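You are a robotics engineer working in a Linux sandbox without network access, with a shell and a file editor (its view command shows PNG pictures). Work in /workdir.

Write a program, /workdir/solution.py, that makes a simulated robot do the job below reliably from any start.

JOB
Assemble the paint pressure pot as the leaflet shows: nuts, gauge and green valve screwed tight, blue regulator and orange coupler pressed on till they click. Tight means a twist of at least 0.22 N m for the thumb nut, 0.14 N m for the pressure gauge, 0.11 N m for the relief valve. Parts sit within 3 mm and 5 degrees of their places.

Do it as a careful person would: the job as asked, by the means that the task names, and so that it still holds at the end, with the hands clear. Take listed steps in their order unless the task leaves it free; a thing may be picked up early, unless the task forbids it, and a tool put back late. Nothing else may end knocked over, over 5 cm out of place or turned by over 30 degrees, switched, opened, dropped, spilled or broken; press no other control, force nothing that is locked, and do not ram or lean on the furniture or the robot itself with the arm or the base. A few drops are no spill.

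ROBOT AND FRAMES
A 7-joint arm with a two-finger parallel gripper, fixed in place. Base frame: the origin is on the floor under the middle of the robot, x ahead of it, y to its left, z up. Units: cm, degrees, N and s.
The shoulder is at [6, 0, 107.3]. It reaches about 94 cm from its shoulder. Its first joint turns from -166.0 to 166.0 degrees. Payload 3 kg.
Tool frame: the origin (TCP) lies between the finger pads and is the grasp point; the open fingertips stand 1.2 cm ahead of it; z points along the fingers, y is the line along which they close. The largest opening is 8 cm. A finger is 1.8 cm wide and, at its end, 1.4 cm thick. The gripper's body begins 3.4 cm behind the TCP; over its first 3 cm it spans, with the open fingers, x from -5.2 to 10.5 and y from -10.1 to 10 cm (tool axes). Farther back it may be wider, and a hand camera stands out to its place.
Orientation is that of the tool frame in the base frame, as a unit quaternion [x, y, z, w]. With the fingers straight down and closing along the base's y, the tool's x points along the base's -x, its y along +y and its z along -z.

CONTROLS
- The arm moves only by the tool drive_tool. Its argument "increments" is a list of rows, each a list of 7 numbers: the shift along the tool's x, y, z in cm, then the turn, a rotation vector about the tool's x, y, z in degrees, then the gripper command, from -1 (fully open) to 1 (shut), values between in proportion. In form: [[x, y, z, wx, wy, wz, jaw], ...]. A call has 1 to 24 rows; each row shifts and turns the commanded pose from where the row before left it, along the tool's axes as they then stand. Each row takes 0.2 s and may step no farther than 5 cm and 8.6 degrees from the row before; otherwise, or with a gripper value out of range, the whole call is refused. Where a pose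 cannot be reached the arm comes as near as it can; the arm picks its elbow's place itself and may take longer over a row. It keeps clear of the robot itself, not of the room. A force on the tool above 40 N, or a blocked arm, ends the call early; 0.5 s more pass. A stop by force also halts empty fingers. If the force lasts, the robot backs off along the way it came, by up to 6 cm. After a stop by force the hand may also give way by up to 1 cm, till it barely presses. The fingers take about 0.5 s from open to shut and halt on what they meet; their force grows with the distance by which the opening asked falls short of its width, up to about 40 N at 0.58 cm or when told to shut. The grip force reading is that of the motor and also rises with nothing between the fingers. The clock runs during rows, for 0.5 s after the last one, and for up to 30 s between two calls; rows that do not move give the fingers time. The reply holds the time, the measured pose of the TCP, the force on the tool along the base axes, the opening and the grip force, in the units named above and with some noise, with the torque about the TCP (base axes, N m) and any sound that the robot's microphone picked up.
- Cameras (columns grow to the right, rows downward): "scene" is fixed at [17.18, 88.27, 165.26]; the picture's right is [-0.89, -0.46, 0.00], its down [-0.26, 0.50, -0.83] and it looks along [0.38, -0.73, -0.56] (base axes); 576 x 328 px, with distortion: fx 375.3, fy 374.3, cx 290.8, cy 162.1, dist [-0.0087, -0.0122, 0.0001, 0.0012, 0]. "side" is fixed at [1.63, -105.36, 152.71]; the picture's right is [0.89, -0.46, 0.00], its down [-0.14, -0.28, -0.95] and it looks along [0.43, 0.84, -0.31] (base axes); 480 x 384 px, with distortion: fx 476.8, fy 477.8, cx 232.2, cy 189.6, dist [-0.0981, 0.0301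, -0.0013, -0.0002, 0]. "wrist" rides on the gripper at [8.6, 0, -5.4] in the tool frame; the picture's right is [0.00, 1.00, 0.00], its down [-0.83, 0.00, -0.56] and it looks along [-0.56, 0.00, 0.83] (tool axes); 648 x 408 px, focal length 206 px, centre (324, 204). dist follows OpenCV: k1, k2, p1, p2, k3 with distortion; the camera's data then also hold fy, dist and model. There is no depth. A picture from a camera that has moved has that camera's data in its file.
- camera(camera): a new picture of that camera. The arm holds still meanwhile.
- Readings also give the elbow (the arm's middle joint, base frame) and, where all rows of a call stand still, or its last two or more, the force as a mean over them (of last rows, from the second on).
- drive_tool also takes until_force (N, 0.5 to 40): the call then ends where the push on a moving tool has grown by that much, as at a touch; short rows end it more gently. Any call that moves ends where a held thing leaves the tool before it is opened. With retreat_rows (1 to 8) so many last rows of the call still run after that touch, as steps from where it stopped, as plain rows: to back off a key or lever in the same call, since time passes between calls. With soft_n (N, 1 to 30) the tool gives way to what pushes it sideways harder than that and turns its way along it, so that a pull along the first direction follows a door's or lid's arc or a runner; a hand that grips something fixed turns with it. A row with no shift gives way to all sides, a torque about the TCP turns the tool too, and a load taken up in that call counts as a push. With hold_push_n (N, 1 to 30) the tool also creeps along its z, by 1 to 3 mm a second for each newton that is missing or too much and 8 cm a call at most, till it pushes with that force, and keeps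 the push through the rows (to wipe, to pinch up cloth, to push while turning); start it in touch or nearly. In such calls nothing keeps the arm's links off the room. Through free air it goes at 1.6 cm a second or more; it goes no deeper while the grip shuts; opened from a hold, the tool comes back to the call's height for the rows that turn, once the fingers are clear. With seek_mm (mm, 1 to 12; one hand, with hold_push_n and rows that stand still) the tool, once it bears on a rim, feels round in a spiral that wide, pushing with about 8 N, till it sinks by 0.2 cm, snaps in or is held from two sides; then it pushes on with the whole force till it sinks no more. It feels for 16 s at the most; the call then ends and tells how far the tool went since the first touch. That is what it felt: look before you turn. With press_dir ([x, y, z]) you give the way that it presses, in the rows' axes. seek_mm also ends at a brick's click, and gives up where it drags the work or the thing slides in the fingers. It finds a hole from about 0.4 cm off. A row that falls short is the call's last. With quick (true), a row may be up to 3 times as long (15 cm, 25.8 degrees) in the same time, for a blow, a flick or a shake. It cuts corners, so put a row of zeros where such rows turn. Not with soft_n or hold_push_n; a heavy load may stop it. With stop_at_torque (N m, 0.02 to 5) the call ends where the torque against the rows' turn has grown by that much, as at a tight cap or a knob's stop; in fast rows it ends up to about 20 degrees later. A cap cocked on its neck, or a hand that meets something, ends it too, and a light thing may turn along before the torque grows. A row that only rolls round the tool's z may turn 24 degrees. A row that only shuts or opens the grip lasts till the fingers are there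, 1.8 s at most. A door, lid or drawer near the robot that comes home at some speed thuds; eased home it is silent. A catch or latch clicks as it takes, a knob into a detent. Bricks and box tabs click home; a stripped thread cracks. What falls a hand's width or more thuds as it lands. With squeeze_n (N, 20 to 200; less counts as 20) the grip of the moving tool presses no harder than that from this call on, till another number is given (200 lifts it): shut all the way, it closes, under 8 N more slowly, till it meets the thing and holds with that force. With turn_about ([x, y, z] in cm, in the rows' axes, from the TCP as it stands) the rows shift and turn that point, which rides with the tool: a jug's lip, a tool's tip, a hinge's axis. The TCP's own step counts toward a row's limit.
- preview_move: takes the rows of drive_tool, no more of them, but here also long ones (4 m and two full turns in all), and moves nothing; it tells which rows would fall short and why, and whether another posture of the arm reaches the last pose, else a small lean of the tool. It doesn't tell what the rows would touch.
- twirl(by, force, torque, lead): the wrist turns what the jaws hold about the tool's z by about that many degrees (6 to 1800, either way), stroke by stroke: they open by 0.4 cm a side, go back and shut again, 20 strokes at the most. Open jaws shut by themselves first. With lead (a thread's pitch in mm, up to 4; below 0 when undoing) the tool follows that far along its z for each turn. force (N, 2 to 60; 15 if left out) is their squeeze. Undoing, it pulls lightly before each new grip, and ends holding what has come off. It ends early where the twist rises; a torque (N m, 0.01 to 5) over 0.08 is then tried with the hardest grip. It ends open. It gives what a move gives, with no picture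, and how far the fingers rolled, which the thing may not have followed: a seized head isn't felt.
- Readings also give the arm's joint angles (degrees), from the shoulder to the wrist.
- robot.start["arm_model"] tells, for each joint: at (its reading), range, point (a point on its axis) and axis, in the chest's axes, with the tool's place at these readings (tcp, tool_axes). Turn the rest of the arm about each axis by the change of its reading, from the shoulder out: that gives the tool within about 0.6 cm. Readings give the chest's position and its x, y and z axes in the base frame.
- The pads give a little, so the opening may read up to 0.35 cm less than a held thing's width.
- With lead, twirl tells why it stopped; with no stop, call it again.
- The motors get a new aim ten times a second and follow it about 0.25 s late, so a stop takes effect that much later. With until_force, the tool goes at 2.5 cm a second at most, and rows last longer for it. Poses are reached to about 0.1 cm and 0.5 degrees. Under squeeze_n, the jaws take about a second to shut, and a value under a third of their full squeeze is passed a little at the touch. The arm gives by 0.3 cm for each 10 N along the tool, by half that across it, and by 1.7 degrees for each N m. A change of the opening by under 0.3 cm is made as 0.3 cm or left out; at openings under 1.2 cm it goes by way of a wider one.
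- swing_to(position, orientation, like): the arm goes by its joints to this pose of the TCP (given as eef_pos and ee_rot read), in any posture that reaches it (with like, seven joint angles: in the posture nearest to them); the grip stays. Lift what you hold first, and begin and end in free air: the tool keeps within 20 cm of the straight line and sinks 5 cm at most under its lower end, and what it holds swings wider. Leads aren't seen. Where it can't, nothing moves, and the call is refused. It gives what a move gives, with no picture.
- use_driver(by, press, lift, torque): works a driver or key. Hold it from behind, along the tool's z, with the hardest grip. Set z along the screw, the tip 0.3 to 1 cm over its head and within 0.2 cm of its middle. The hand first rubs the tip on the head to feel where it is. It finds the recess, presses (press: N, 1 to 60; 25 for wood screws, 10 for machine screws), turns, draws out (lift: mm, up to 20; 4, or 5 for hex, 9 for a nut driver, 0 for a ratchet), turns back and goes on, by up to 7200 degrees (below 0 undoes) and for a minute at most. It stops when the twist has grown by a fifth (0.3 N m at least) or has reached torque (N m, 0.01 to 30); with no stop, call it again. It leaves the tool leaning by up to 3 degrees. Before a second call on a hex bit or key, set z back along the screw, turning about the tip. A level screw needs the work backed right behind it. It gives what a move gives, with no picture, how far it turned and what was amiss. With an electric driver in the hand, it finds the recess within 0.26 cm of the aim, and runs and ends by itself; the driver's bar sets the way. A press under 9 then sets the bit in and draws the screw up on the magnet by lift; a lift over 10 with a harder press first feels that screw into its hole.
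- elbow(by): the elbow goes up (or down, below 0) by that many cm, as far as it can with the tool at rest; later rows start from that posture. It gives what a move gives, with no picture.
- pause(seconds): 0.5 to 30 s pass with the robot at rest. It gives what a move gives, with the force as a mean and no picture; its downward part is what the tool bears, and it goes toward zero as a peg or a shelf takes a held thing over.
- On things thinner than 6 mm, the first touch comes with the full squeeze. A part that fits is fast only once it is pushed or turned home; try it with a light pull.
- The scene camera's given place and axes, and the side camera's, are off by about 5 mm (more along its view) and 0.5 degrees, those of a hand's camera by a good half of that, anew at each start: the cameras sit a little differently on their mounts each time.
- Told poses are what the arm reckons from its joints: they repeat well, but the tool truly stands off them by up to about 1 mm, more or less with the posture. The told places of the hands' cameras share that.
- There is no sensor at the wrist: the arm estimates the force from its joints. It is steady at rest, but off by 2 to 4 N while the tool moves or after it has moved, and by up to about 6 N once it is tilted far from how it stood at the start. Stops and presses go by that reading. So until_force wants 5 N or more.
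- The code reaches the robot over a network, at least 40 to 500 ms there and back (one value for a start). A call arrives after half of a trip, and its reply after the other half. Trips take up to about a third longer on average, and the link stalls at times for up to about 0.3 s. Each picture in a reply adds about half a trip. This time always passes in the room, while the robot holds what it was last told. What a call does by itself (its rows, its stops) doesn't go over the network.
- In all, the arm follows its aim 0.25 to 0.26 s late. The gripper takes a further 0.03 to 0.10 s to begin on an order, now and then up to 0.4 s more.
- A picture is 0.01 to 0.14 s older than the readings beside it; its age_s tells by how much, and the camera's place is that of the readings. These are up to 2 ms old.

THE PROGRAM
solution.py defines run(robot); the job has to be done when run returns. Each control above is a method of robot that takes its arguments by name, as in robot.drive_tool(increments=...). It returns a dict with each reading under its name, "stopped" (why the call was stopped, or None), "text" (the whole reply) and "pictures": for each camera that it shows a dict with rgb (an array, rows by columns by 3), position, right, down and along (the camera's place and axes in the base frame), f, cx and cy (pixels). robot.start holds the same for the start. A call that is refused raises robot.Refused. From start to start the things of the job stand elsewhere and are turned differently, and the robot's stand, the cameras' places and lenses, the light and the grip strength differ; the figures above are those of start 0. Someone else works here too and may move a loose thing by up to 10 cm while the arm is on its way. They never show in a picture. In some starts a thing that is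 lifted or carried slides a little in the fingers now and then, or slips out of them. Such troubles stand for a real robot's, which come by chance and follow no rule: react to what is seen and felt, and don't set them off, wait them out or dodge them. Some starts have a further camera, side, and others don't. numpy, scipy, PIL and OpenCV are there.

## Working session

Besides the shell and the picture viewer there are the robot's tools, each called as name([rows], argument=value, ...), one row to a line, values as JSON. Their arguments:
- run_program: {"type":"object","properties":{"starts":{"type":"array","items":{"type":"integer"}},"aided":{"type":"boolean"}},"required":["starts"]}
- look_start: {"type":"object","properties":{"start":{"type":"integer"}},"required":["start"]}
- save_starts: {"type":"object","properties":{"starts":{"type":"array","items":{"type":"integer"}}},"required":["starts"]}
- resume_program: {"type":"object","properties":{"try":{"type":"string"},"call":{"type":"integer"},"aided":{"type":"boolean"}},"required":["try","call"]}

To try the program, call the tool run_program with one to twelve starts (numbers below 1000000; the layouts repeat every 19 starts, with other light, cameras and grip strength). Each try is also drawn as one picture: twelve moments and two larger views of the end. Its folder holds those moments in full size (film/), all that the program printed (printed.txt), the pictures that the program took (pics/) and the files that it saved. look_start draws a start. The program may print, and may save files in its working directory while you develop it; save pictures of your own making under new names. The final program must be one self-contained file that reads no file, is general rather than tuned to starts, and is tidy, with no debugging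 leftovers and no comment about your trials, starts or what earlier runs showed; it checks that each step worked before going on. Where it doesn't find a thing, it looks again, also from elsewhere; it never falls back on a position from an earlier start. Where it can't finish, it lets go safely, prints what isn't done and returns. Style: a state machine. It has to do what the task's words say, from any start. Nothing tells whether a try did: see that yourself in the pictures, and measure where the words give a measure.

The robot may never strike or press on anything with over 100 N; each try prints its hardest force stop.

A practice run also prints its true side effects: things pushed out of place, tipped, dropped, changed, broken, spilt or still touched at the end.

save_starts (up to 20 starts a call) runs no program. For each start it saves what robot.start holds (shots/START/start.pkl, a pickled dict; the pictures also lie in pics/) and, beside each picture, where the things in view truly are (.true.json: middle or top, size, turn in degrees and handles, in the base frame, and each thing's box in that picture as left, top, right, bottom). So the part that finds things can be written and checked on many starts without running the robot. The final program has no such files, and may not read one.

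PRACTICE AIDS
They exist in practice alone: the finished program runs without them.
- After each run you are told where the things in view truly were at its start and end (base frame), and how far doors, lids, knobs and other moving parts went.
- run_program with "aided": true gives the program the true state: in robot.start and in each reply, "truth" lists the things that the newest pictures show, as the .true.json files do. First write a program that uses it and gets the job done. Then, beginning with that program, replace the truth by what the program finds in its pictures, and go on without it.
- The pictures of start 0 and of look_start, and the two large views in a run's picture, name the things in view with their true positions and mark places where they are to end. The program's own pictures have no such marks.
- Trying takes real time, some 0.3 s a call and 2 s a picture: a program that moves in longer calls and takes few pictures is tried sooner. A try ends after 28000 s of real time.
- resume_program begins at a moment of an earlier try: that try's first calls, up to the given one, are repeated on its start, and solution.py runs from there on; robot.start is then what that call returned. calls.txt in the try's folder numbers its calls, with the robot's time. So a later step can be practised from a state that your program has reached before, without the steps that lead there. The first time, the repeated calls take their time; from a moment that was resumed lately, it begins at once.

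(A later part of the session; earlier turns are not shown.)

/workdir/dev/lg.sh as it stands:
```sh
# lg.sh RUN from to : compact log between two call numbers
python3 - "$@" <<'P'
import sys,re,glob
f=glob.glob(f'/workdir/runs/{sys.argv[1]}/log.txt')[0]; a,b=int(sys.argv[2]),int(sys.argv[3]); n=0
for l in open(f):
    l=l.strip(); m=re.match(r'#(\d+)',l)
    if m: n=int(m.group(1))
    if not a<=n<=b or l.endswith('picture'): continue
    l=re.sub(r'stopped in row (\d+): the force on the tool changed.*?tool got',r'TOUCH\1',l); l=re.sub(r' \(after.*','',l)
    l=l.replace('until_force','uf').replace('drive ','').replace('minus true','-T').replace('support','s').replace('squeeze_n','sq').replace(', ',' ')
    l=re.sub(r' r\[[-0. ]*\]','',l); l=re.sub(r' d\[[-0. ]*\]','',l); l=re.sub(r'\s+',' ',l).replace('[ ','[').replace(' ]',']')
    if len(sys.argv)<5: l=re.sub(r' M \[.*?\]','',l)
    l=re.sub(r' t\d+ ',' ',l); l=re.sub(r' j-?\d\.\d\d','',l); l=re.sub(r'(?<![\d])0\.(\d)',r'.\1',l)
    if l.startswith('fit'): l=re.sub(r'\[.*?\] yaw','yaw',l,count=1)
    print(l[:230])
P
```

```bash
cd /workdir; cat src/60_plan*
```

```text
# ---------------------------------------------------------------- planning

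HOVER = 1.5         # height over the first touch at which a part waits for a last look
STAND_OFF = 4.0     # distance from its grip at which a part is looked at for the last time
POT_LEEWAY = 4.0    # how far the pot may be slid from where it stood

# way: the direction from which the hand comes; detours: how often the part has to be put down before it is seated
Grip = namedtuple('Grip', 'tool opening way detours', defaults=[0])
ROUGH = 3           # the detours of a grip that is only fit to move a part


def cheapest(option):
    return option[0]


class Planner:
    """Chooses grips, ways and viewpoints that the arm reaches and that keep clear of everything known."""

    def __init__(self, arm, world):
        self.arm, self.world = arm, world

    def crowding(self, tool, gap, bodies):
        """How near the hand comes to things; infinite if it touches them."""
        fingers = np.vstack([finger_points(gap, side) for side in (-1, 1)])
        room = self.world.clearance(carried(tool, np.vstack([fingers, HAND_BODY])), bodies)
        at_fingers, at_body = room[:len(fingers)], room[len(fingers):].min()
        if at_fingers.min() < 0.07 or at_body < 0.8:
            return np.inf
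        return np.exp(-at_fingers / 0.6).sum() / 6 + 10 * math.exp(-at_body / 1.2)

    def grips(self, part):
        """Costs and grips by the part's head or wall, each along its axis as nearly as can be."""
        kind, frame = part.kind, part.frame
        if abs(frame[2, 2]) < 0.95:
            turns = bearing(frame[2]) + np.array([0, 180])      # the jaws close on the level
        else:
            turns = np.arange(kind.period / 4, 360, kind.period / 2) if kind.period == 72 else np.arange(0, 360, 15)
        most = 44 + 4 * round(tilt(frame) / 4)
        for turn, side in itertools.product(turns, (-1, 1) if kind.wall else (0,)):
            for lean in sorted(range(-most, most + 1, 2 if part.toppled else 4), key=abs):
                tool = frame @ downward(spin(turn) @ (0, side * kind.wall, kind.grip), turn, lean)
                cost, grip = self.reach_in(part, tool, kind.opening)
                if cost < np.inf:
                    yield cost + 0.25 * abs(lean) + 0.15 * max(lean, 0), grip
                    break

    def rough_grips(self, part):
        """Costs and grips from any side and anywhere along a small part; it may turn as the jaws close."""
        shape, frame = part.kind.shape, part.frame
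        skin, count = carried(frame, shape.skin(0.7)), math.ceil(shape.height / 2.8) if shape.height > 8 else 1
        for share, yaw in itertools.product((np.arange(count) + 0.5) / count, range(0, 360, 15)):
            for lean in (0, -12, 12, -24, 18, 22, -36):
                tool = downward(carried(frame, share * shape.height * UP), yaw, lean)
                local = carried(inverse(tool), skin)
                opening = 2 * np.abs(local[np.abs(local[:, 0]) < 1.3, 1]).max(initial=0) + 1.2
                cost, grip = self.reach_in(part, tool, opening) if opening <= 8 else (np.inf, None)
                if cost < np.inf:
                    askew = abs(np.prod(frame[:3, 2] @ tool[:3, :2]))
                    yield cost + opening + 20 * askew + 8 * abs(share - 0.5), grip._replace(detours=ROUGH)
                    break

    def reach_in(self, part, tool, opening):
        """Cost of bringing the open hand to a pose, and the grip there, raised if the fingertips need it."""
        bodies = self.world.bodies()
        if not (self.arm.reaches(tool) and self.arm.reaches(shifted(tool, part.kind.lift * UP))):
            return np.inf, None
        needed = part.kind.shape.lowest(part.frame) + 0.12 - carried(tool, finger_points(0, 1))[:, 2].min()
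        cost, tool = min(((self.crowding(shifted(tool, rise * UP), opening, bodies) + 20 * min(rise, 0.5),
                           shifted(tool, rise * UP)) for rise in {0, 0.2, 0.42, max(needed, 0)}), key=cheapest)
        for way in (UP, -tool[:3, 2]) if cost < np.inf else ():
            on_way = max(self.crowding(shifted(tool, back * way), opening, bodies) for back in (1.5, 3, 6))
            if on_way < np.inf:
                return cost + on_way, Grip(tool, opening, way)
        return np.inf, None

    def placing(self, step, held, avoid=()):
        """Cost of the best way to seat what is held, and the part's pose there."""
        kind, seat, bodies = step.kind, self.world.seat(step), self.world.assembly()
        best = np.inf, None
        for turn in (0,) if kind.keyed else range(-180, 180, 15):
            goal = seat @ pose(axes=spin(turn))
            tool = goal @ inverse(held)
            if not self.arm.reaches(shifted(tool, (kind.entry + HOVER + 0.5) * UP)):
                continue
            cost = min(self.crowding(shifted(tool, rise * UP), kind.opening, bodies) + 12 * rise for rise in (0, 0.45, 0.7))
            if kind.thread:
                cost += np.inf if self.arm.slant(tool) > 10 else 0.05 * abs(self.arm.roll_at(tool) + 120)
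            else:
                cost += 0.02 * abs(turn)
            best = min(best, (cost + self.shunning(tool, avoid), goal), key=cheapest)
        return best

    def shunning(self, tool, avoid):
        """A cost for holding the hand the way that has failed before."""
        return 6 * sum(np.linalg.norm(rotation_vector(other[:3, :3].T @ tool[:3, :3])) < 25 for other in avoid)

    def grasp(self, part, step, avoid=()):
        """The best grip with which the part can be seated, or else stood up, or else moved; None if there is none."""
        kind, heading, rated = part.kind, self.arm.heading(self.arm.tool)[1], []
        options = [(cost + 0.015 * abs(self.arm.heading(grip.tool)[1] - heading) + self.shunning(grip.tool, avoid), grip)
                   for cost, grip in list(self.grips(part)) or self.rough_grips(part)]
        for cost, grip in sorted(options, key=cheapest):
            if grip.detours == ROUGH:
                return grip
            held = inverse(grip.tool) @ part.frame
            placing = np.inf if part.toppled and kind.stand is not BLOCK else self.placing(step, held)[0]
            if placing < np.inf:
                rated.append((cost + placing, grip))
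            else:
                left = tilt(self.put_down(kind, held, 0) @ held)
                rated.append((cost + 100 + left, grip._replace(detours=1 + (left > kind.steady))))
            if sum(not grip.detours for _, grip in rated) == 6:
                break
        return min(rated, key=cheapest, default=(np.inf, None))[1]

    def lowest(self, step, tool):
        """The least height over the seat at which the fingers are still clear."""
        heights = step.kind.rest + np.arange(0, 1.01, 0.05)
        return next((height for height in heights
                     if self.crowding(shifted(tool, (height - 0.03) * UP), step.kind.opening, self.world.assembly()) < np.inf),
                    heights[-1])

    def route(self, goal, load):
        """Poses that lead up, across and down to the goal. load holds points of what is carried, in the tool frame."""
        arm, world, start = self.arm, self.world, self.arm.tool
        fingers = [finger_points(arm.gap, side)[::3] for side in (-1, 1)]
        points, bodies = np.vstack([*fingers, HAND_BODY, load]), world.bodies()

        def room(tool):
            return world.clearance(carried(tool, points), bodies).min()

        def clear(poses, margin):
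            return all(room(tool) >= margin for tool in poses)

        direct = arm.between(start, goal, 2.0)
        margins = [min(room(tool) - 0.25, 0.6) for tool in (start, goal)]
        if apart(start, goal) < 4 and clear(direct, min(margins)) and all(map(arm.reaches, direct[:-1])):
            return [goal]
        hang = max(tool[2, 3] - carried(tool, points)[:, 2].min() for tool in (start, goal))
        heights = max(start[2, 3], goal[2, 3], world.floor + hang + 6.5) + np.arange(0, 24, 1.5)
        for aside, height in itertools.product((0, 4, 8), heights):     # aside: out from under the pot's flange
            out = shifted(start, polar(aside, bearing(start[:3, 3] - world.pot[:3, 3])))
            corners = [arm.drawn_in(shifted(tool, (height - tool[2, 3]) * UP)) for tool in (out, goal)]
            across = [arm.drawn_in(tool) for tool in [corners[0], *arm.between(*corners, 0.9 * arm.STEP)]]
            if (clear(arm.between(start, out, 2.0) + arm.between(out, corners[0], 2.0), margins[0])
                    and clear(arm.between(corners[1], goal, 2.0), margins[1]) and clear(across, 1.5)):
                return [out] * bool(aside) + [corners[0], *across, corners[1], goal]
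        raise Trouble('no clear way')

    def viewpoint(self, target, turn=0, load=()):
        """A tool pose from which the camera has a good view of the target."""
        yaw, bodies = self.arm.azimuth(target) + turn, self.world.bodies()
        points = np.vstack([HAND_BODY, finger_points(0, 1), np.reshape(load, (-1, 3))])
        for distance in (24, 28, 33):
            for lean in (-12, 0, 12, 24, 36):
                tool = downward((0, 0, 0), yaw, lean)
                tool[:3, 3] = target - carried(tool, (8.6 - 0.42 * distance, 0, 0.9 * distance - 5.4))
                if self.arm.reaches(tool) and self.world.clearance(carried(tool, points), bodies).min() > 2.5:
                    return tool
        return None

    def put_down(self, kind, held, wanted):
        """The tool pose that puts what is held on a floor at the origin, as near the wanted tilt as the hand allows."""
        points, options = np.vstack([carried(held, kind.shape.skin()), finger_points(0, 1)]), []
        for lean in range(-Arm.MOST_SLANT, Arm.MOST_SLANT + 1):
            tool = downward((0, 0, 0), 0, lean)
            tool[:3, 3] = -np.array([*carried(tool @ held, kind.shape.middle)[:2], carried(tool, points)[:, 2].min()])
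            if carried(tool, HAND_BODY)[:, 2].min() > 1.0:
                options.append((abs(tilt(tool @ held) - wanted) + 0.02 * abs(lean), tool))
        return min(options, key=cheapest)[1]

    def free_places(self, kind, standing):
        """Places on the board that have room for a part and lie well within reach, the most handy first."""
        arm, world, bodies = self.arm, self.world, self.world.bodies()
        if standing and kind.stand is BLOCK:
            return world.blocks

        def cost(place):
            reach = arm.overreach(downward(place + (kind.grip + kind.lift) * UP, arm.azimuth(place)))
            return (apart(pose(place), arm.tool) + 5 * max(reach + 2, 0, -28 - reach)
                    + 4 * max(24 - apart(pose(place), world.pot), 0))

        radius = kind.shape.extent if standing else kind.shape.size
        column = [polar(out, angle, height) for out in np.linspace(0, radius, 4)
                  for angle in range(0, 360, 30) for height in (2.6, 9)]
        places = carried(world.board, lattice(*(np.arange(low, high, 3) for low, high in zip(*BOARD_AREA)), [0]))
        return sorted((place for place in places if world.on_board(place, min(radius, 3) + 4)
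                       and world.clearance(place + column, bodies).min() > 2.5), key=cost)

    def ways_down(self, kind, held, wanted):
        """Tool poses at which what is held can be put down at about this tilt, the most handy first."""
        arm, bodies, at_origin = self.arm, self.world.bodies(), self.put_down(kind, held, wanted)
        if not wanted and tilt(at_origin @ held) > kind.steady:
            return
        for place in self.free_places(kind, not wanted):
            options = []
            for turn in range(-180, 180, 20):
                tool = pose(place, spin(arm.heading(arm.tool)[1] + turn)) @ at_origin
                if arm.reaches(tool) and arm.reaches(shifted(tool, kind.lift * UP)):
                    cost = max(self.crowding(shifted(tool, shift), arm.gap + PLAY, bodies)
                               for shift in (0.15 * UP, 4 * UP, 8 * UP, -STAND_OFF * tool[:3, 2]))
                    options += [(cost + 0.02 * abs(turn), tool)] * int(cost < np.inf)
            yield from (tool for _, tool in sorted(options, key=cheapest)[:None if 20 < wanted < 160 else 1])

    def free_spot(self, step, held, tilts):
        """Where to put down what is held, at the first of the tilts that can be had, for a good grip on it next."""
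        for wanted in tilts:
            options = []
            for tool in itertools.islice(self.ways_down(step.kind, held, wanted), 80 if 20 < wanted < 160 else 6):
                grip = self.grasp(Part(step.kind, rested(step.kind, tool @ held, wanted, self.world.floor)), step)
                options.append((grip.detours if grip else np.inf, tool))
                if options[-1][0] <= round(wanted / 90):
                    break
            if options:
                return min(options, key=cheapest)[1]
        return None

    def push(self, part):
        """Where shut fingertips meet the pot's flange to slide it away from a part, and how far; None if in vain."""
        world, options = self.world, []
        away = bearing(world.board[:3, 3] - part.middle)
        shift = (world.board[:3, 3] + polar(POT_LEEWAY, away) - world.pot[:3, 3]) * (1, 1, 0)
        if np.linalg.norm(shift) < 1 or apart(part.frame, world.pot) > 20 or part.middle[2] > world.pot[2, 3]:
            return None, None
        for side, lean in itertools.product((-1, 1), range(12, 45, 8)):
            tool = downward((0, 0, 0), bearing(-side * shift), -side * lean)
            tool[:3, 3] = world.pot[:3, 3] - POT.extent * unit(shift) - 0.5 * UP - carried(tool, (0.9 * side, 0, 1.2))
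            if self.arm.reaches(tool) and self.arm.reaches(shifted(tool, shift)):
                options.append((self.crowding(shifted(tool, -0.3 * unit(shift)), 0, world.bodies()) + 0.05 * lean, tool))
        cost, tool = min(options, key=cheapest, default=(np.inf, None))
        return (tool, shift) if cost < np.inf else (None, None)


def rested(kind, frame, wanted, floor):
    """The pose at which a part comes to rest on the floor, once it has rocked to the wanted tilt."""
    middle = pose(kind.shape.middle)
    axes = rotation(unit(np.cross(UP, frame[:3, 2])) * (wanted - tilt(frame))) @ frame[:3, :3]
    frame = pose((frame @ middle)[:3, 3], axes) @ inverse(middle)
    return shifted(frame, (floor - kind.shape.lowest(frame)) * UP)
```

```bash
cd /workdir; sed -n 1,310p src/70_machine*
```

```text
# ---------------------------------------------------------------- the state machine

LEVELS = (0.0, POT_HEIGHT + 1.0, POT_HEIGHT + 2.9)      # over the board, at which a dropped part may come to rest
SEARCH_PLACES = [(0, 0, 0), (-10, 0, 0)] + [(x, side * y, 0) for x, y in ((-7, 17), (-7, 34), (10, 32), (24, 34))
                                            for side in (-1, 1)]


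class State(Enum):
    FIND_POT = auto()
    CALIBRATE = auto()
    SURVEY = auto()
    CHOOSE = auto()
    SEARCH = auto()
    EXAMINE = auto()
    APPROACH = auto()
    MAKE_ROOM = auto()
    GRASP = auto()
    CARRY = auto()
    REFIND_POT = auto()
    INSERT = auto()
    START_THREAD = auto()
    SCREW = auto()
    TIGHTEN = auto()
    REGRIP = auto()
    RELEASE = auto()
    PRESS = auto()
    VERIFY = auto()
    RETRIEVE = auto()
    SET_DOWN = auto()
    RECOVER = auto()
    FINISH = auto()


class Progress:
    """How far the present step of the leaflet has got."""

    MOST_TRIES = 24

    def __init__(self):
        self.tries = 0          # fresh starts and troubles
        self.misses = 0         # times that the part did not go in
        self.failed = []        # tool poses that did not work
        self.part = None        # the loose part that is to be used
        self.grip = None        # how it is taken
        self.held = None        # its pose in the tool frame, while it is held
        self.askew = False      # it has tipped in the hand
        self.goal = None        # its pose when seated
        self.let_go = None      # the tool's pose and the part's in it, when it was let go on its seat
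        self.last_seen = None   # where to begin a search for it
        self.views = None       # the views that are left of that search
        self.turned = 0.0       # degrees screwed in
        self.fast = False       # it was felt to be tight or heard to click


class Assembly:
    """Each state is a method of the same name that returns the next state."""

    def __init__(self, robot):
        self.robot, self.arm = robot, Arm(robot)
        self.camera = Camera()
        self.home = self.arm.tool
        self.world = self.plan = None
        self.now = Progress()

    def run(self):
        state = State.FIND_POT
        while state:
            try:
                state = getattr(self, state.name.lower())()
            except (Trouble, self.robot.Refused) as trouble:
                print(f'{state.name}: {trouble}')
                self.now.tries += 1
                state = State.RECOVER if self.now.tries <= Progress.MOST_TRIES else State.FINISH

    # ------------------------------------------------------------ shared by the states

    @property
    def left(self):
        return STEPS[len(self.world.done):] if self.world else STEPS

    @property
    def step(self):
        return self.left[0]

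    @property
    def kind(self):
        return self.step.kind

    def in_hand(self):
        """What is held, as a list of bodies."""
        return [] if self.now.held is None else [(self.kind.shape, self.arm.tool @ self.now.held)]

    def load(self):
        return np.empty((0, 3)) if self.now.held is None else carried(self.now.held, self.kind.shape.skin(2.5))

    def height(self):
        """How far what is held stands over its seat."""
        return (self.arm.tool @ self.now.held)[2, 3] - self.now.goal[2, 3]

    def look(self):
        picture = self.robot.camera(camera='wrist')['pictures']['wrist']
        sight = Sight(self.camera, picture, self.arm.tool, self.arm.gap)
        self.arm.tool = sight.tool
        return sight

    def travel(self, goal):
        self.arm.move(*self.plan.route(goal, self.load()), goal)

    def look_at(self, target, turn=0):
        """A picture of the target, or None if there is no place to take it from."""
        viewpoint = self.plan.viewpoint(target, turn, self.load())
        if viewpoint is None:
            return None
        self.travel(viewpoint)
        return self.look()

    def take_hold(self, squeeze, anyhow=False):
        """Close the jaws gently, and harder only once they are on the part."""
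        self.arm.shut(min(squeeze, 30))
        if self.arm.empty or not (anyhow or abs(self.arm.gap - self.kind.width) < 0.35):
            raise Trouble(f'the jaws closed to {self.arm.gap} cm, not on the {self.kind.name}')
        if squeeze > 30:
            self.arm.shut(squeeze)

    # ------------------------------------------------------------ getting to know the place

    def find_pot(self):
        """Look round till something like the pot shows, and check that from above."""
        arm, height = self.arm, self.home[2, 3]
        for turn in (0, 35, 70, 35, 0, -35, -70, -35):
            self.camera.balance(self.look().hand_colour(), HAND_COLOUR)
            found = search_pot(self.look(), POT, height - np.arange(14, 42, 3))
            if found.support >= 0.5:
                centre = found.frame[:3, 3]
                above = centre + polar(-3, arm.azimuth(centre), max(height - centre[2], 19))
                arm.move(*[arm.drawn_in(downward(above, arm.azimuth(centre), -12))] * 2)
                found = search_pot(sight := self.look(), POT, [centre[2]])
                if found.support >= 0.4:
                    self.camera.balance(np.median(sight.flange_colours(found.frame), 0), FLANGE_COLOUR)
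                    found = search_pot(self.look(), POT, [centre[2]])
                if found.support >= 0.75:
                    self.settle_on(found.frame)
                    return State.CALIBRATE
            azimuth = arm.azimuth(self.home[:3, 3]) + turn
            arm.move(*[downward(arm.shoulder + polar(42, azimuth, height - arm.shoulder[2]), azimuth)] * 2)
        print('The pot is nowhere to be seen.')
        return State.FINISH

    def settle_on(self, pot):
        self.world = World(pot)
        self.plan = Planner(self.arm, self.world)

    def calibrate(self):
        """Four views of the pot give its pose, the camera's true seat on the hand and its colour cast."""
        centre, sights = self.world.pot[:3, 3], []
        azimuth = self.arm.azimuth(centre)
        for out, up, turn, lean in ((-2, 16, 0, -15), (1, 11, -70, 0), (-3, 8, 0, 20), (1, 11, 80, 0)):
            self.travel(self.arm.drawn_in(downward(centre + polar(out, azimuth, up), azimuth + turn, lean)))
            sights.append(self.look())
        self.camera.correction = np.eye(4)
        start = shifted(towards_red(sights, centre + 0.8 * UP), -0.8 * UP)
        found = fit(sights, POT, start, (2, 2, 2, 0, 0, 10), spans=(12, 6, 3, 2, 2),
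                    camera_leeway=(0.3, 0.3, 0.3, 0.4, 0.4, 0.4))
        if found.support < 0.8:
            self.camera.correction, self.world = np.eye(4), None
            raise Trouble('the views of the pot do not agree')
        steel = np.median(np.vstack([sight.flange_colours(found.frame) for sight in sights]), 0)
        self.camera.balance(steel, FLANGE_COLOUR)
        self.settle_on(found.frame)
        return State.SURVEY

    def survey(self):
        """Find the parts on both sides of the pot."""
        world = self.world
        for target in ((0, 29), (0, -29), (12, -32), (-6, -22), (-6, 22), (12, 32)):
            if sight := self.look_at(carried(world.board, (*target, 4))):
                world.update(sight)
                for kind in KINDS.values():
                    world.search(sight, kind, world.floor + kind.stand.height)
            if not world.missing():
                break
        world.note_stands()
        return State.CHOOSE

    def refind_pot(self):
        """The pot is not where it was: look for it from above."""
        world = self.world
        shape, place = world.landmark()
        top = world.pot @ place
        hang = max(self.load()[:, 2], default=1.2)
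        for offset in ((0, 0), (-3, 14), (-3, -14), (-12, 0)):
            above = top[:3, 3] + world.board[:3, :3] @ (*offset, hang + 12)
            self.travel(self.arm.drawn_in(pose(above, self.arm.tool[:3, :3])))
            sight = self.look()
            found = search_pot(sight, shape, [top[2, 3]], self.in_hand())
            if found.support >= LEAST_SUPPORT and abs(found.frame[2, 3] - top[2, 3]) < 1.5:
                world.pot = shifted(found.frame, (top[2, 3] - found.frame[2, 3]) * UP) @ inverse(place)
                if world.follow_pot(sight, self.in_hand()):
                    return State.CARRY if self.in_hand() else State.REGRIP if self.now.turned else State.VERIFY
        raise Trouble('the pot is out of sight')

    # ------------------------------------------------------------ fetching a part

    def choose(self):
        now, world = self.now, self.world
        if not self.left or now.tries > Progress.MOST_TRIES:
            return State.FINISH
        if self.kind in world.missing():
            return State.SEARCH
        now.part = min((part for part in world.loose if part.kind is self.kind),
                       key=lambda part: (part.sure, apart(part.frame, world.pot) + 10 * part.refusals))
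        if not now.part.sure:
            return State.EXAMINE
        now.tries, now.last_seen, now.views = now.tries + 1, now.part.middle, None
        return State.APPROACH

    def search(self):
        """Look round the part's last place, then over the pot and all of the board, at last on the bench too."""
        world, now = self.world, self.now
        if now.views is None:
            last = world.pot[:3, 3] if now.last_seen is None else now.last_seen
            places = sorted(carried(world.board, SEARCH_PLACES), key=lambda place: np.linalg.norm(place - last))
            now.views = [(0, last), (90, last), *itertools.product((0, 110), places)]
        while now.views:
            turn, place = now.views.pop(0)
            if sight := self.look_at(np.array([*place[:2], world.floor + 3]), turn):
                world.update(sight)
                for level in LEVELS + (-BENCH_DEPTH,) * (turn > 90):
                    world.search_lost(sight, self.kind, world.floor + level)
                if self.kind not in world.missing():
                    return State.CHOOSE
        print(f'A {self.kind.name} is nowhere to be seen.')
        return State.FINISH

    def examine(self):
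        """Look at a doubtful part from three sides."""
        part = self.now.part
        views = (self.look_at(part.middle, turn) for turn in (0, 75, -70, 150, 35))
        sights = list(itertools.islice(filter(None, views), 3))
        if sights:
            self.world.confirm(sights, part)
        else:
            self.world.loose.remove(part)
        return State.CHOOSE

    def approach(self):
        """Go over the part and see that it is still there."""
        now = self.now
        now.grip = self.plan.grasp(now.part, self.step, now.failed)
        if now.grip is None:
            return State.MAKE_ROOM
        self.arm.jaw = 1 - now.grip.opening / 4
        now.failed.append(now.grip.tool)
        self.travel(self.arm.drawn_in(self.off_grip(STAND_OFF + 5)))
        now.failed.pop()
        return State.GRASP if self.keeps_still(1.0) else State.CHOOSE

    def off_grip(self, distance):
        return shifted(self.now.grip.tool, distance * self.now.grip.way)

    def keeps_still(self, limit):
        """Look at the chosen part, and move the grip with it. False if it is gone or the grip no longer suits."""
        now, before = self.now, self.now.part.frame
        self.world.update(self.look(), now.part)
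        if now.part not in self.world.loose or np.abs(now.part.frame - before)[:3, 3].max() > limit:
            return False
        now.grip = now.grip._replace(tool=now.part.frame @ inverse(before) @ now.grip.tool)
        return self.plan.crowding(self.off_grip(0.1), now.grip.opening, self.world.bodies()) < np.inf

    def make_room(self):
        """The hand does not get at the part. If the pot is in the way, slide that aside a little."""
        arm, world = self.arm, self.world
        touch, shift = self.plan.push(self.now.part)
        if touch is None:
            self.now.part.refusals += 1
            raise Trouble(f'there is no room to grip the {self.kind.name}')
        arm.shut(200)
        self.travel(shifted(touch, -2 * unit(shift)))
        arm.feel(shifted(touch, shift), step=0.3, force=arm.SHOVE)
        world.pot = shifted(world.pot, max((arm.tool - touch)[:3, 3] @ unit(shift), 0) * unit(shift))
        arm.follow([shifted(arm.tool, -2 * unit(shift))])
        self.now.part.sure = False
        sight = self.look_at(world.pot[:3, 3])
        return State.CHOOSE if sight and world.follow_pot(sight) else State.REFIND_POT

    def grasp(self):
        arm, now, kind, part = self.arm, self.now, self.kind, self.now.part
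        now.failed.append(now.grip.tool)
        self.travel(self.off_grip(STAND_OFF))
        if not self.keeps_still(0.8):
            return State.CHOOSE
        if arm.feel(self.off_grip(0.6)):
            raise Trouble('the fingers met something')
        if arm.feel(now.grip.tool, step=0.15):
            arm.move(shifted(arm.tool, 0.1 * UP))
        rough = now.grip.detours == ROUGH
        self.take_hold(30 if rough else kind.squeeze, rough)
        held, gap = inverse(arm.tool) @ part.frame, arm.gap
        held[1, 3] = (inverse(now.grip.tool) @ part.frame)[1, 3]    # the jaws centre what they close on
        snagged = arm.feel(shifted(arm.tool, kind.lift * now.grip.way), force=arm.SNAG)
        if snagged or arm.empty or (arm.gap < gap - 0.4 and not rough):
            if not arm.empty:
                arm.feel(now.grip.tool, step=0.3)
            raise Trouble(f'the {kind.name} did not come up with the hand')
        now.failed.pop()
        self.world.loose.remove(part)
        now.held, now.misses, now.askew = held, 0, False
        return State.SET_DOWN if now.grip.detours else State.CARRY

    def carry(self):
```

```bash
cd /workdir; sed -n 311,610p src/70_machine*; cat dev/trace.py
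```

```text
        """Take the part over its seat, and measure both in one picture."""
        now, world = self.now, self.world
        goal = self.plan.placing(self.step, now.held, now.failed)[1]
        if goal is None:
            return State.SET_DOWN
        turn = inverse(world.seat(self.step)) @ goal
        self.travel(shifted(goal, (self.kind.entry + HOVER) * UP) @ inverse(now.held))
        sight = self.look()
        if not self.measure_held(sight):
            now.askew = True
            raise Trouble(f'the {self.kind.name} does not sit in the hand as it should')
        if not world.follow_pot(sight, self.in_hand()):
            now.tries += 1
            return State.REFIND_POT if now.tries <= Progress.MOST_TRIES else State.FINISH
        now.goal = world.seat(self.step) @ turn
        if self.kind.thread and self.arm.slant(now.goal @ inverse(now.held)) > 12:
            return State.SET_DOWN
        return State.INSERT

    def measure_held(self, sight):
        """Fit the part in the hand, where it may have slid down or turned."""
        kind, frame = self.kind, sight.tool @ self.now.held
        about = pose(sight.tool[:3, 3], spin(bearing(sight.tool[:3, 1]) - 90))
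        if kind.large:
            leeway, spans = (0.3, 0.2, 0.3, 3, 3, 4), (10, 5, 3, 2)
        else:
            leeway, spans = (0.08, 0.1, 0.3, 0.6, 0.4 if kind.stand is BLOCK else 1.5, kind.period / 9), (5, 3, 2)
        changes = [(0.0, pose())] + [(0.04, pose(slide * UP)) for slide in np.arange(0.3, -min(1 + kind.grip / 10, 2.3), -0.3)]
        changes += [(0.1, pose(axes=rotation((0, angle, 0)))) for angle in (-12, -6, -3, 3, 6, 12)]
        changes += [(0.06, pose(axes=spin(angle))) for angle in (-12, -6, 6, 12) if kind.large]
        fits = []
        for doubt, change in changes:
            found = fit([sight], kind.shape, about @ change @ inverse(about) @ frame, leeway, (), spans, about)
            fits.append(found._replace(support=found.support - doubt))
        found = best_of(fits)
        if found.support >= 0.4:
            self.now.held = inverse(sight.tool) @ found.frame
        return found.support >= 0.4

    def set_down(self):
        """Put the part on the board to take it afresh: upright if the grip allows it, or else on its side."""
        arm, now, kind = self.arm, self.now, self.kind
        tilts = [tilt(now.part.frame)] if now.grip.detours == ROUGH else [0, kind.lying]
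        tool = self.plan.free_spot(self.step, now.held, tilts)
        if tool is None:
            raise Trouble(f'there is no free place for the {kind.name}')
        into_block = kind.stand is BLOCK and tilt(tool @ now.held) < 20
        self.travel(shifted(tool, kind.lift * UP))
        if not arm.feel(shifted(tool, 1.0 * UP)):
            arm.feel(shifted(tool, -0.3 * UP), step=0.12, force=arm.LIGHT_TOUCH)
        elif into_block:
            arm.seek()
            arm.feel(shifted(arm.tool, (tool[2, 3] - arm.tool[2, 3]) * UP))
        if arm.empty:
            raise Trouble(f'the {kind.name} has left the hand')
        now.part, now.held = Part(kind, arm.tool @ now.held, sure=False), None
        now.last_seen = now.part.middle
        self.world.loose.append(now.part)
        arm.let_go()
        arm.feel(arm.tool @ pose(-STAND_OFF * UP))
        return State.CHOOSE

    # ------------------------------------------------------------ fitting it

    def insert(self):
        arm, now, kind = self.arm, self.now, self.kind
        if kind.keyed:
            now.goal = now.goal @ pose(axes=spin((0, 0.6, -0.6)[now.misses % 3]))
        tool = now.goal @ inverse(now.held)
        now.misses += 1
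        for over in (1.1, 0.85, 0.6, 0.35):
            if arm.feel(shifted(tool, (kind.entry + over) * UP)):
                raise Trouble(f'the {kind.name} met something over its seat')
            error = inverse(now.goal) @ arm.tool @ now.held
            if over < 1 and np.linalg.norm(error[:2, 3]) + kind.keyed * STUD_CIRCLE * abs(error[1, 0]) < 0.05:
                break
        lowest, hanging = self.plan.lowest(self.step, tool), arm.force[2]
        end = lowest - 0.25 * (lowest == kind.rest)
        slack = min(0.3, (kind.entry - kind.rest) / 2)
        self.sink((max(kind.entry - 0.5, end), end + 0.6, end), hanging)
        if self.height() > lowest + slack:
            arm.seek()
            if apart(arm.tool, tool) < 0.7:
                self.sink((end + 0.6, end), hanging)
        if self.height() > lowest + slack + 0.15 or apart(arm.tool, tool) > 0.7:
            now.failed.append(tool)
            raise Trouble(f'the {kind.name} does not go in')
        return State.START_THREAD if kind.thread else State.RELEASE

    def sink(self, heights, hanging):
        """Lower what is held straight down through these heights over its seat, till it bears on something."""
        arm = self.arm
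        for height in heights:
            drop = self.height() - height
            if arm.force[2] > hanging + 4:
                return
            if drop > 0.05:
                step, force = (0.4, arm.TOUCH) if drop > 1.6 else (0.1, arm.LIGHT_TOUCH)
                if arm.feel(shifted(arm.tool, -drop * UP), step=step, force=force):
                    return

    def start_thread(self):
        """Turn the part about its own axis without letting go, and try it with a light pull."""
        arm, now = self.arm, self.now
        axis, start, roll = pose((arm.tool @ now.held)[:3, 3]), arm.tool, arm.roll
        angles = np.arange(0, arm.roll_range[1] - 12 - roll, 8)
        arm.follow([axis @ pose(-(0.08 + self.kind.thread.pitch * angle / 360) * UP, spin(-angle)) @ inverse(axis) @ start
                    for angle in angles], stop_at_torque=0.4)
        turned, before = arm.roll - roll, arm.tool
        arm.feel(shifted(before, 0.6 * UP), step=0.1)
        if arm.tool[2, 3] - before[2, 3] > 0.4:
            raise Trouble('the thread did not take')
        now.turned = turned
        now.goal = pose((*(before @ now.held)[:2, 3], now.goal[2, 3]))
        now.held = None
        arm.move(before)
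        return State.SCREW

    def on_thread(self):
        """The upright tool pose on the part that is being screwed in, with the wrist's roll as it stands."""
        kind = self.kind
        height = kind.grip + max(kind.rest - kind.thread.pitch * self.now.turned / 360, 0)
        return downward(self.now.goal[:3, 3] + height * UP, self.arm.heading(self.arm.tool)[1])

    def screw(self):
        """Long strokes with a light grip, till about half a turn is left."""
        arm, now, thread = self.arm, self.now, self.kind.thread
        while (left := 360 * thread.turns - 130 - now.turned) > 60:
            arm.open(self.kind.opening)
            arm.turn(-min(thread.stroke, arm.roll - arm.roll_range[0] - 15))
            arm.move(self.on_thread())
            self.take_hold(20)
            roll = arm.roll
            arm.turn(min(left, arm.roll_range[1] - 12 - roll), stop_at_torque=0.35)
            now.turned += arm.roll - roll
            if arm.stopped and arm.roll - roll < 60:
                break
        return State.TIGHTEN

    def tighten(self):
        arm, now, kind = self.arm, self.now, self.kind
        arm.open(kind.opening)
        arm.turn(-kind.thread.stroke / 2 if arm.roll > 0 else 0)
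        for _ in range(5):
            arm.move(self.on_thread())
            arm.twirl(240, kind.thread)
            if arm.gap < kind.width - 0.5:
                raise Trouble(f'the {kind.name} is not between the jaws')
            if 'rose to the torque' in (arm.stopped or ''):
                now.fast = True
                return State.RELEASE
        raise Trouble(f'the {kind.name} does not come tight')

    def regrip(self):
        """After trouble with a part on its thread: see whether it is still there, and go back to it."""
        arm, now = self.arm, self.now
        sight = self.look()
        if not self.world.follow_pot(sight):
            return State.REFIND_POT
        if not self.seated(sight, self.kind.rest + 0.3):
            now.turned = 0
            return State.CHOOSE
        now.goal = self.world.seat(self.step)
        self.travel(shifted(self.on_thread(), STAND_OFF * UP))
        if arm.feel(self.on_thread()):
            raise Trouble('the fingers met something')
        return State.SCREW

    def release(self):
        arm, now = self.arm, self.now
        if now.held is not None:
            now.goal = pose((*(arm.tool @ now.held)[:2, 3], now.goal[2, 3]))
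            now.let_go, now.held = (arm.tool, now.held), None
        now.last_seen = now.goal[:3, 3]
        arm.open(self.kind.opening)
        arm.rise(STAND_OFF + 0.5)
        return State.PRESS if self.kind.clicks else State.VERIFY

    def press(self):
        """Push on the part's top with a fingertip, harder each time, till it clicks."""
        arm, now = self.arm, self.now
        top = now.goal[:3, 3] + (self.kind.shape.height + self.kind.rest) * UP
        touch = downward(top + 1.2 * UP, arm.heading(arm.tool)[1]) @ pose((0, 0.55, 0))
        arm.shut(200)
        arm.move(shifted(touch, 1.0 * UP))
        arm.sounds.clear()
        for force, step in ((24, 0.1), (36, 0.1), (38, 0.25), (38, 0.5)):
            arm.move(shifted(touch, 0.4 * UP))
            arm.follow([shifted(touch, -2.0 * UP)], step, until_force=force)
            depth = touch[2, 3] - arm.tool[2, 3]
            arm.follow([shifted(arm.tool, 1.0 * UP)])
            now.fast = any('snap' in sound or 'click' in sound for sound in arm.sounds)
            if now.fast or depth > 0.8:
                break
        arm.rise(2)
        arm.open(self.kind.opening)
        if not now.fast:
            raise Trouble(f'the {self.kind.name} did not click')
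        return State.VERIFY

    def seated(self, sight, highest=0.3):
        """Whether the picture shows the part on its seat, no higher over it than given."""
        kind, seat = self.kind, self.world.seat(self.step)
        lean, turn = 2 * kind.large, min(kind.period / 6, 12)
        fits = []
        for start in kind.turnings(seat):
            for over, spans in ((0.0, (3, 2)), (0.0, (6, 3, 2)), (highest + 0.6, (6, 3, 2))):
                found = fit([sight], kind.shape, shifted(start, over * UP), (0.2, 0.2, 0.15, lean, lean, turn),
                            self.world.assembly(), spans)
                fits.append(found._replace(support=found.support - 0.1 * bool(over)))
        frame, support, _ = best_of(fits)
        flat = kind.shape.height < 1     # even when cocked, a ring shows much of a seated one's outline
        return (support >= max(0.45, flat * (0.85 - 0.07 * self.now.tries)) and apart(frame, seat) < 0.3 + 0.3 * kind.large
                and frame[2, 3] - seat[2, 3] < highest and tilt(frame) < 2.5)

    def verify(self):
        """Look at the part on its seat, if need be from other sides."""
        world, step = self.world, self.step
        for turn in (None, 40, 150):
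            target = np.array([*world.seat(step)[:2, 3], world.pot[2, 3] - 2])
            sight = self.look() if turn is None else self.look_at(target, turn)
            if not sight or not (step.kind.keyed or world.follow_pot(sight, [(step.kind.shape, world.seat(step))])):
                continue
            if self.seated(sight) or (self.now.fast and turn):
                world.done.append(step)
                world.follow_pot(sight)
                self.now = Progress()
                print(f'Done: {step.title}.')
                return State.CHOOSE
        raise Trouble(f'the {step.kind.name} is not on its seat')

    def retrieve(self):
        """Take the part again where it was let go, as it does not sit right."""
        arm, now = self.arm, self.now
        (tool, held), now.let_go = now.let_go, None
        self.travel(shifted(tool, STAND_OFF * UP))
        if arm.feel(shifted(tool, 0.6 * UP)) or arm.feel(tool, step=0.15):
            arm.move(shifted(arm.tool, 0.1 * UP))
        self.take_hold(self.kind.squeeze)
        now.held = inverse(arm.tool) @ tool @ held
        arm.rise(self.kind.entry + HOVER)
        return State.CARRY

    # ------------------------------------------------------------ trouble, and the end

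    def recover(self):
        """Get the hand into free air, and take up the step where it can be taken up."""
        arm, now = self.arm, self.now
        if self.world is None:
            arm.move(arm.drawn_in(shifted(arm.tool, (self.home[2, 3] - arm.tool[2, 3]) * UP)))
            return State.FIND_POT
        arm.wait()
        dropped = now.held is not None and arm.empty
        if dropped:
            now.last_seen, now.held = carried(arm.tool @ now.held, self.kind.shape.middle), None
        if now.held is None:
            if now.part:
                now.part.sure = False
            arm.let_go(self.kind.opening)
            arm.rise(STAND_OFF, now.grip.way if now.grip else UP)
            if dropped and not (self.kind.thread or self.kind.clicks):
                if apart(pose(now.last_seen), self.world.seat(self.step)) < 4:
                    return State.VERIFY     # it may have fallen into place
            return State.REGRIP if now.turned else State.RETRIEVE if now.let_go else State.CHOOSE
        if now.goal is not None and apart(arm.tool @ now.held, now.goal) < 3:
            if arm.feel(shifted(arm.tool, max(self.kind.entry + HOVER - self.height(), 0.5) * UP), force=arm.SNAG):
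                now.held, now.turned = None, 90.0 * bool(self.kind.thread)      # the pot holds it fast
                return State.RECOVER
        afresh = now.askew or now.grip.detours or now.misses >= 4 or now.tries % 6 == 0
        return State.SET_DOWN if afresh else State.CARRY

    def finish(self):
        """Let go of whatever is held, clear the hand and report."""
        for action in (self.put_away, self.withdraw):
            try:
                action()
            except (Trouble, self.robot.Refused) as trouble:
                print(f'FINISH: {trouble}')
        print('Not done: ' + '; '.join(step.title for step in self.left) if self.left else 'The pot is assembled.')

    def put_away(self):
        if self.now.held is not None and not self.arm.empty:
            self.set_down()

    def withdraw(self):
        if self.left:
            self.now.held = None
            self.arm.let_go(self.kind.opening)
        self.arm.rise(STAND_OFF)
        if self.world:
            self.travel(self.home)


def run(robot):
    Assembly(robot).run()


# ---------------------------------------------------------------- development tracing (not part of the final program)
import base64, copy, pickle, time, traceback
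RESUME = None
_log = open('log.txt', 'w', buffering=1)
np.set_printoptions(precision=2, suppress=True, linewidth=200)
_print = print
def print(*a):
    _print(*a, file=_log)
    if not str(a[0]).startswith('Done'): _print(_spy.n, ' '.join(map(str, a))[:(70 if 'Traceback' not in str(a) and 'File' not in str(a) else 900)])
def note(*a): _print('      ', *a, file=_log)
def brief(frame): return f'{frame[:3, 3]} yaw {bearing(frame[:3, 0]):.1f} tilt {tilt(frame):.1f}'

class Spy:
    def __init__(s, robot):
        s.r, s.Refused, s.start, s.n, s.t, s.shots, s.truth = robot, robot.Refused, robot.start, 0, 0, [], robot.start.get('truth', [])
    def __getattr__(s, name):
        def call(**kw):
            rep = getattr(s.r, name)(**kw); s.n += 1; s.t = rep.get('t', s.t)
            rows = np.array(kw.pop('increments', [[0] * 7]))
            if name == 'camera':
                s.truth = rep.get('truth', []); note(f'#{s.n} picture')
            else:
                note(f'#{s.n} t{s.t:.0f} {name[:5]} n{len(rows)} d{rows[:, :3].sum(0)} r{rows[:, 3:6].sum(0).round()} j{rows[-1, 6]:.2f}', *[f'{k}={v}' for k, v in kw.items() if k != 'press_dir'],
                     '->', rep['eef_pos'], 'F', rep['contact_force'], 'M', rep['moment'], 'gap', rep['finger_gap'], 'J7', rep['joint angles'][6], rep['stopped'] or '', *[l for l in rep['text'].splitlines() if l.startswith('heard')])
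            return rep
        return call

NAMES = dict(lid='pot lid', gasket='lid gasket', liner='pot liner', regulator='air regulator', gauge='pressure gauge', valve='relief valve', coupler='hose coupler', tube='pickup tube', nut='thumb nut', washer='brass washer')
def against(kind, frame):
    c = carried(frame, kind.shape.middle)
    T = [t for t in _spy.truth if NAMES[kind.name] in t['name']]
    if not T: return ''
    t = min(T, key=lambda t: np.linalg.norm(c - t['centre']))
    return f"| minus true {c - t['centre']} yaw {wrapped(bearing(frame[:3, 0]) - 90 - t['yaw'], kind.period or 360) if kind.period else 0:.1f} true tilt {t['tilt']}"

class Traced(Assembly):
    def look(s):
        sight = super().look()
        sight.number = _spy.n
        _spy.shots.append(dict(n=_spy.n, state=s.at, truth=_spy.truth, gap=s.arm.gap, snap=s.snapshot()))
        return sight
    def snapshot(s, pairs=False):
        w = s.world
        return dict(offset=s.camera.offset, pairs=s.camera.pairs[:40] if pairs else None, mount=s.camera.mount, correction=s.camera.correction, gains=s.camera.gains, home=s.home, jaw=s.arm.jaw, n=_spy.n,
                    start={k: _spy.start[k] for k in ('arm_model', 'chest position')},
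                    pot=w and w.pot, board=w and w.board, done=w and len(w.done), held=s.now.held, goal=s.now.goal,
                    furniture=w and [(b.middle - b.half, b.middle + b.half, f) for b, f in w.furniture], loose=w and [(p.kind.name, p.frame, 1) for p in w.loose])
    def measure_held(s, sight):
        before = s.now.held; ok = super().measure_held(sight)
        note('held', ok, 'change', (sight.tool @ s.now.held)[:3, 3] - (sight.tool @ before)[:3, 3], rotation_vector(before[:3, :3].T @ s.now.held[:3, :3]), brief(sight.tool @ s.now.held), against(s.kind, sight.tool @ s.now.held))
        return ok
    def keeps_still(s, limit):
        ok = super().keeps_still(limit)
        note('part', ok, brief(s.now.part.frame), against(s.kind, s.now.part.frame))
        return ok
    def seated(s, sight, *a):
        f = super().seated(sight, *a)
        note('seated', f, 'seat', against(s.kind, s.world.seat(s.step)))
        return f

def _traced(name):
    def state(s):
        s.at = name
        if name == 'choose' and not s.now.tries:
            _points[_spy.n] = s.snapshot(True); pickle.dump(_points, open('points.pkl', 'wb')); pickle.dump(_spy.shots, open('shots.pkl', 'wb'))
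        _print(f'== {name} {s.left[0].title if s.left else ""} (after #{_spy.n}, t {_spy.t:.0f}, cpu {time.process_time():.0f})', file=_log)
        result = getattr(Assembly, name)(s)
        if name in ('examine', 'search') and s.left:
            note('KNOWN', *[f'{int(p.sure)} {carried(inverse(s.world.board), p.middle).round(1)} tilt {tilt(p.frame):.0f} {against(p.kind, p.frame)};' for p in s.world.loose if p.kind is s.kind and (not p.sure or np.linalg.norm(p.middle - s.now.part.middle) < 8)])
        if name == 'approach' and s.now.grip: note('GRIP detours', s.now.grip.detours, f'opening {s.now.grip.opening:.1f} slant {s.arm.slant(s.now.grip.tool):.0f} way', s.now.grip.way)
        if name == 'set_down': note(f'PUT tilt {tilt(s.now.part.frame):.0f} at', carried(inverse(s.world.board), s.now.part.middle))
        return result
    return state
for _state in State: setattr(Traced, _state.name.lower(), _traced(_state.name.lower()))
_fit = fit
def fit(sights, shape, frame, *a, **kw):
    found = _fit(sights, shape, frame, *a, **kw)
    caller = traceback.extract_stack(limit=4)
    if {f.name for f in caller} & {'follow_pot', 'seated', 'calibrate'}:
        note('fit', [k for k, v in globals().items() if v is shape][0], brief(found.frame), 'moved', found.frame[:3, 3] - frame[:3, 3], f'support {found.support:.2f} count {found.count}')
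    return found
_points = {}

def run(robot):
    global _spy
    _spy = Spy(robot)
    if RESUME:
        d = pickle.loads(base64.b64decode(RESUME)); _spy.n = d['n']
        _spy.start = dict(_spy.drive_tool(increments=[[0] * 6 + [d['jaw']]]), **d['start'])
    job = Traced(_spy)
    if RESUME:
        job.camera.mount, job.camera.correction, job.camera.gains, job.home, job.arm.jaw = d['mount'], d['correction'], d['gains'], d['home'], d['jaw']
        job.camera.pairs, job.camera.offset = d['pairs'], d['offset']
        w = job.world = World(d['pot']); job.plan = Planner(job.arm, w); w.board = d['board']; w.done = STEPS[:d['done']]
        w.furniture = [(Box(a, b), f) for a, b, f in d['furniture']]; w.loose = [Part(KINDS[n], f) for n, f, su in d['loose']]
        job.find_pot = lambda: State.CHOOSE
    try:
        job.run()
    except Exception:
        print(traceback.format_exc()[-900:])
    pickle.dump(_spy.shots, open('shots.pkl', 'wb'))
    _print('calls', _spy.n, 't', round(_spy.t), 'cpu', round(time.process_time()))
```

```bash
cd /workdir; cat dev/fl.sh; cat dev/ed.py; ls runs | tail -20; grep -n "== " runs/022_start72/log.txt | grep -n -i "search" | head -40
```

```text
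# fl.sh RUN from to : flow only
bash /workdir/dev/lg.sh $1 $2 $3 | grep -v "^fit\|^part True\|^== \(choose\|recover\|approach\|grasp\|examine\)" | awk '/^#/ { if ($0 ~ /TOUCH|stopped|sq=30|heard|seek/) {sub(/ d\[[^]]*\]/,""); sub(/ r\[[^]]*\]/,""); sub(/ J7 [-0-9.]*/,""); print substr($0,1,120)}; next } /^==/ {print $1,$2; next} {print substr($0,1,170)}' | sed 's/ yaw .0 true tilt/ tt/g'
class Edit:
    def __init__(s,n):
        import glob; s.p=glob.glob(f'/workdir/src/{n}*.py')[0] if not n.startswith('/') else n; s.s=open(s.p).read()
    def r(s,a,b):
        assert s.s.count(a)==1,(s.s.count(a),a); s.s=s.s.replace(a,b); s.w(); return s
    def between(s,a,b,new):
        assert s.s.count(a)==1,(s.s.count(a),a); i=s.s.index(a); j=s.s.index(b,i+1) if b else len(s.s); s.s=s.s[:i]+new+s.s[j:]; s.w(); return s
    def w(s): open(s.p,'w').write(s.s)
019_start61
019_start62
019_start63
019_start64
019_start65
020_start57
020_start62
020_start64
021_start66
021_start67
021_start68
021_start69
021_start70
021_start71
022_start72
022_start73
022_start74
022_start75
022_start76
022_start77
17:91:== search liner into the pot (after #57, t 106, cpu 14)
79:444:== search pressure gauge screwed tight (after #267, t 528, cpu 34)
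93:520:== search pickup tube through the lid (after #315, t 649, cpu 41)
110:607:== search pickup tube through the lid (after #375, t 786, cpu 54)
126:689:== search orange coupler clicked on (after #423, t 882, cpu 59)
```

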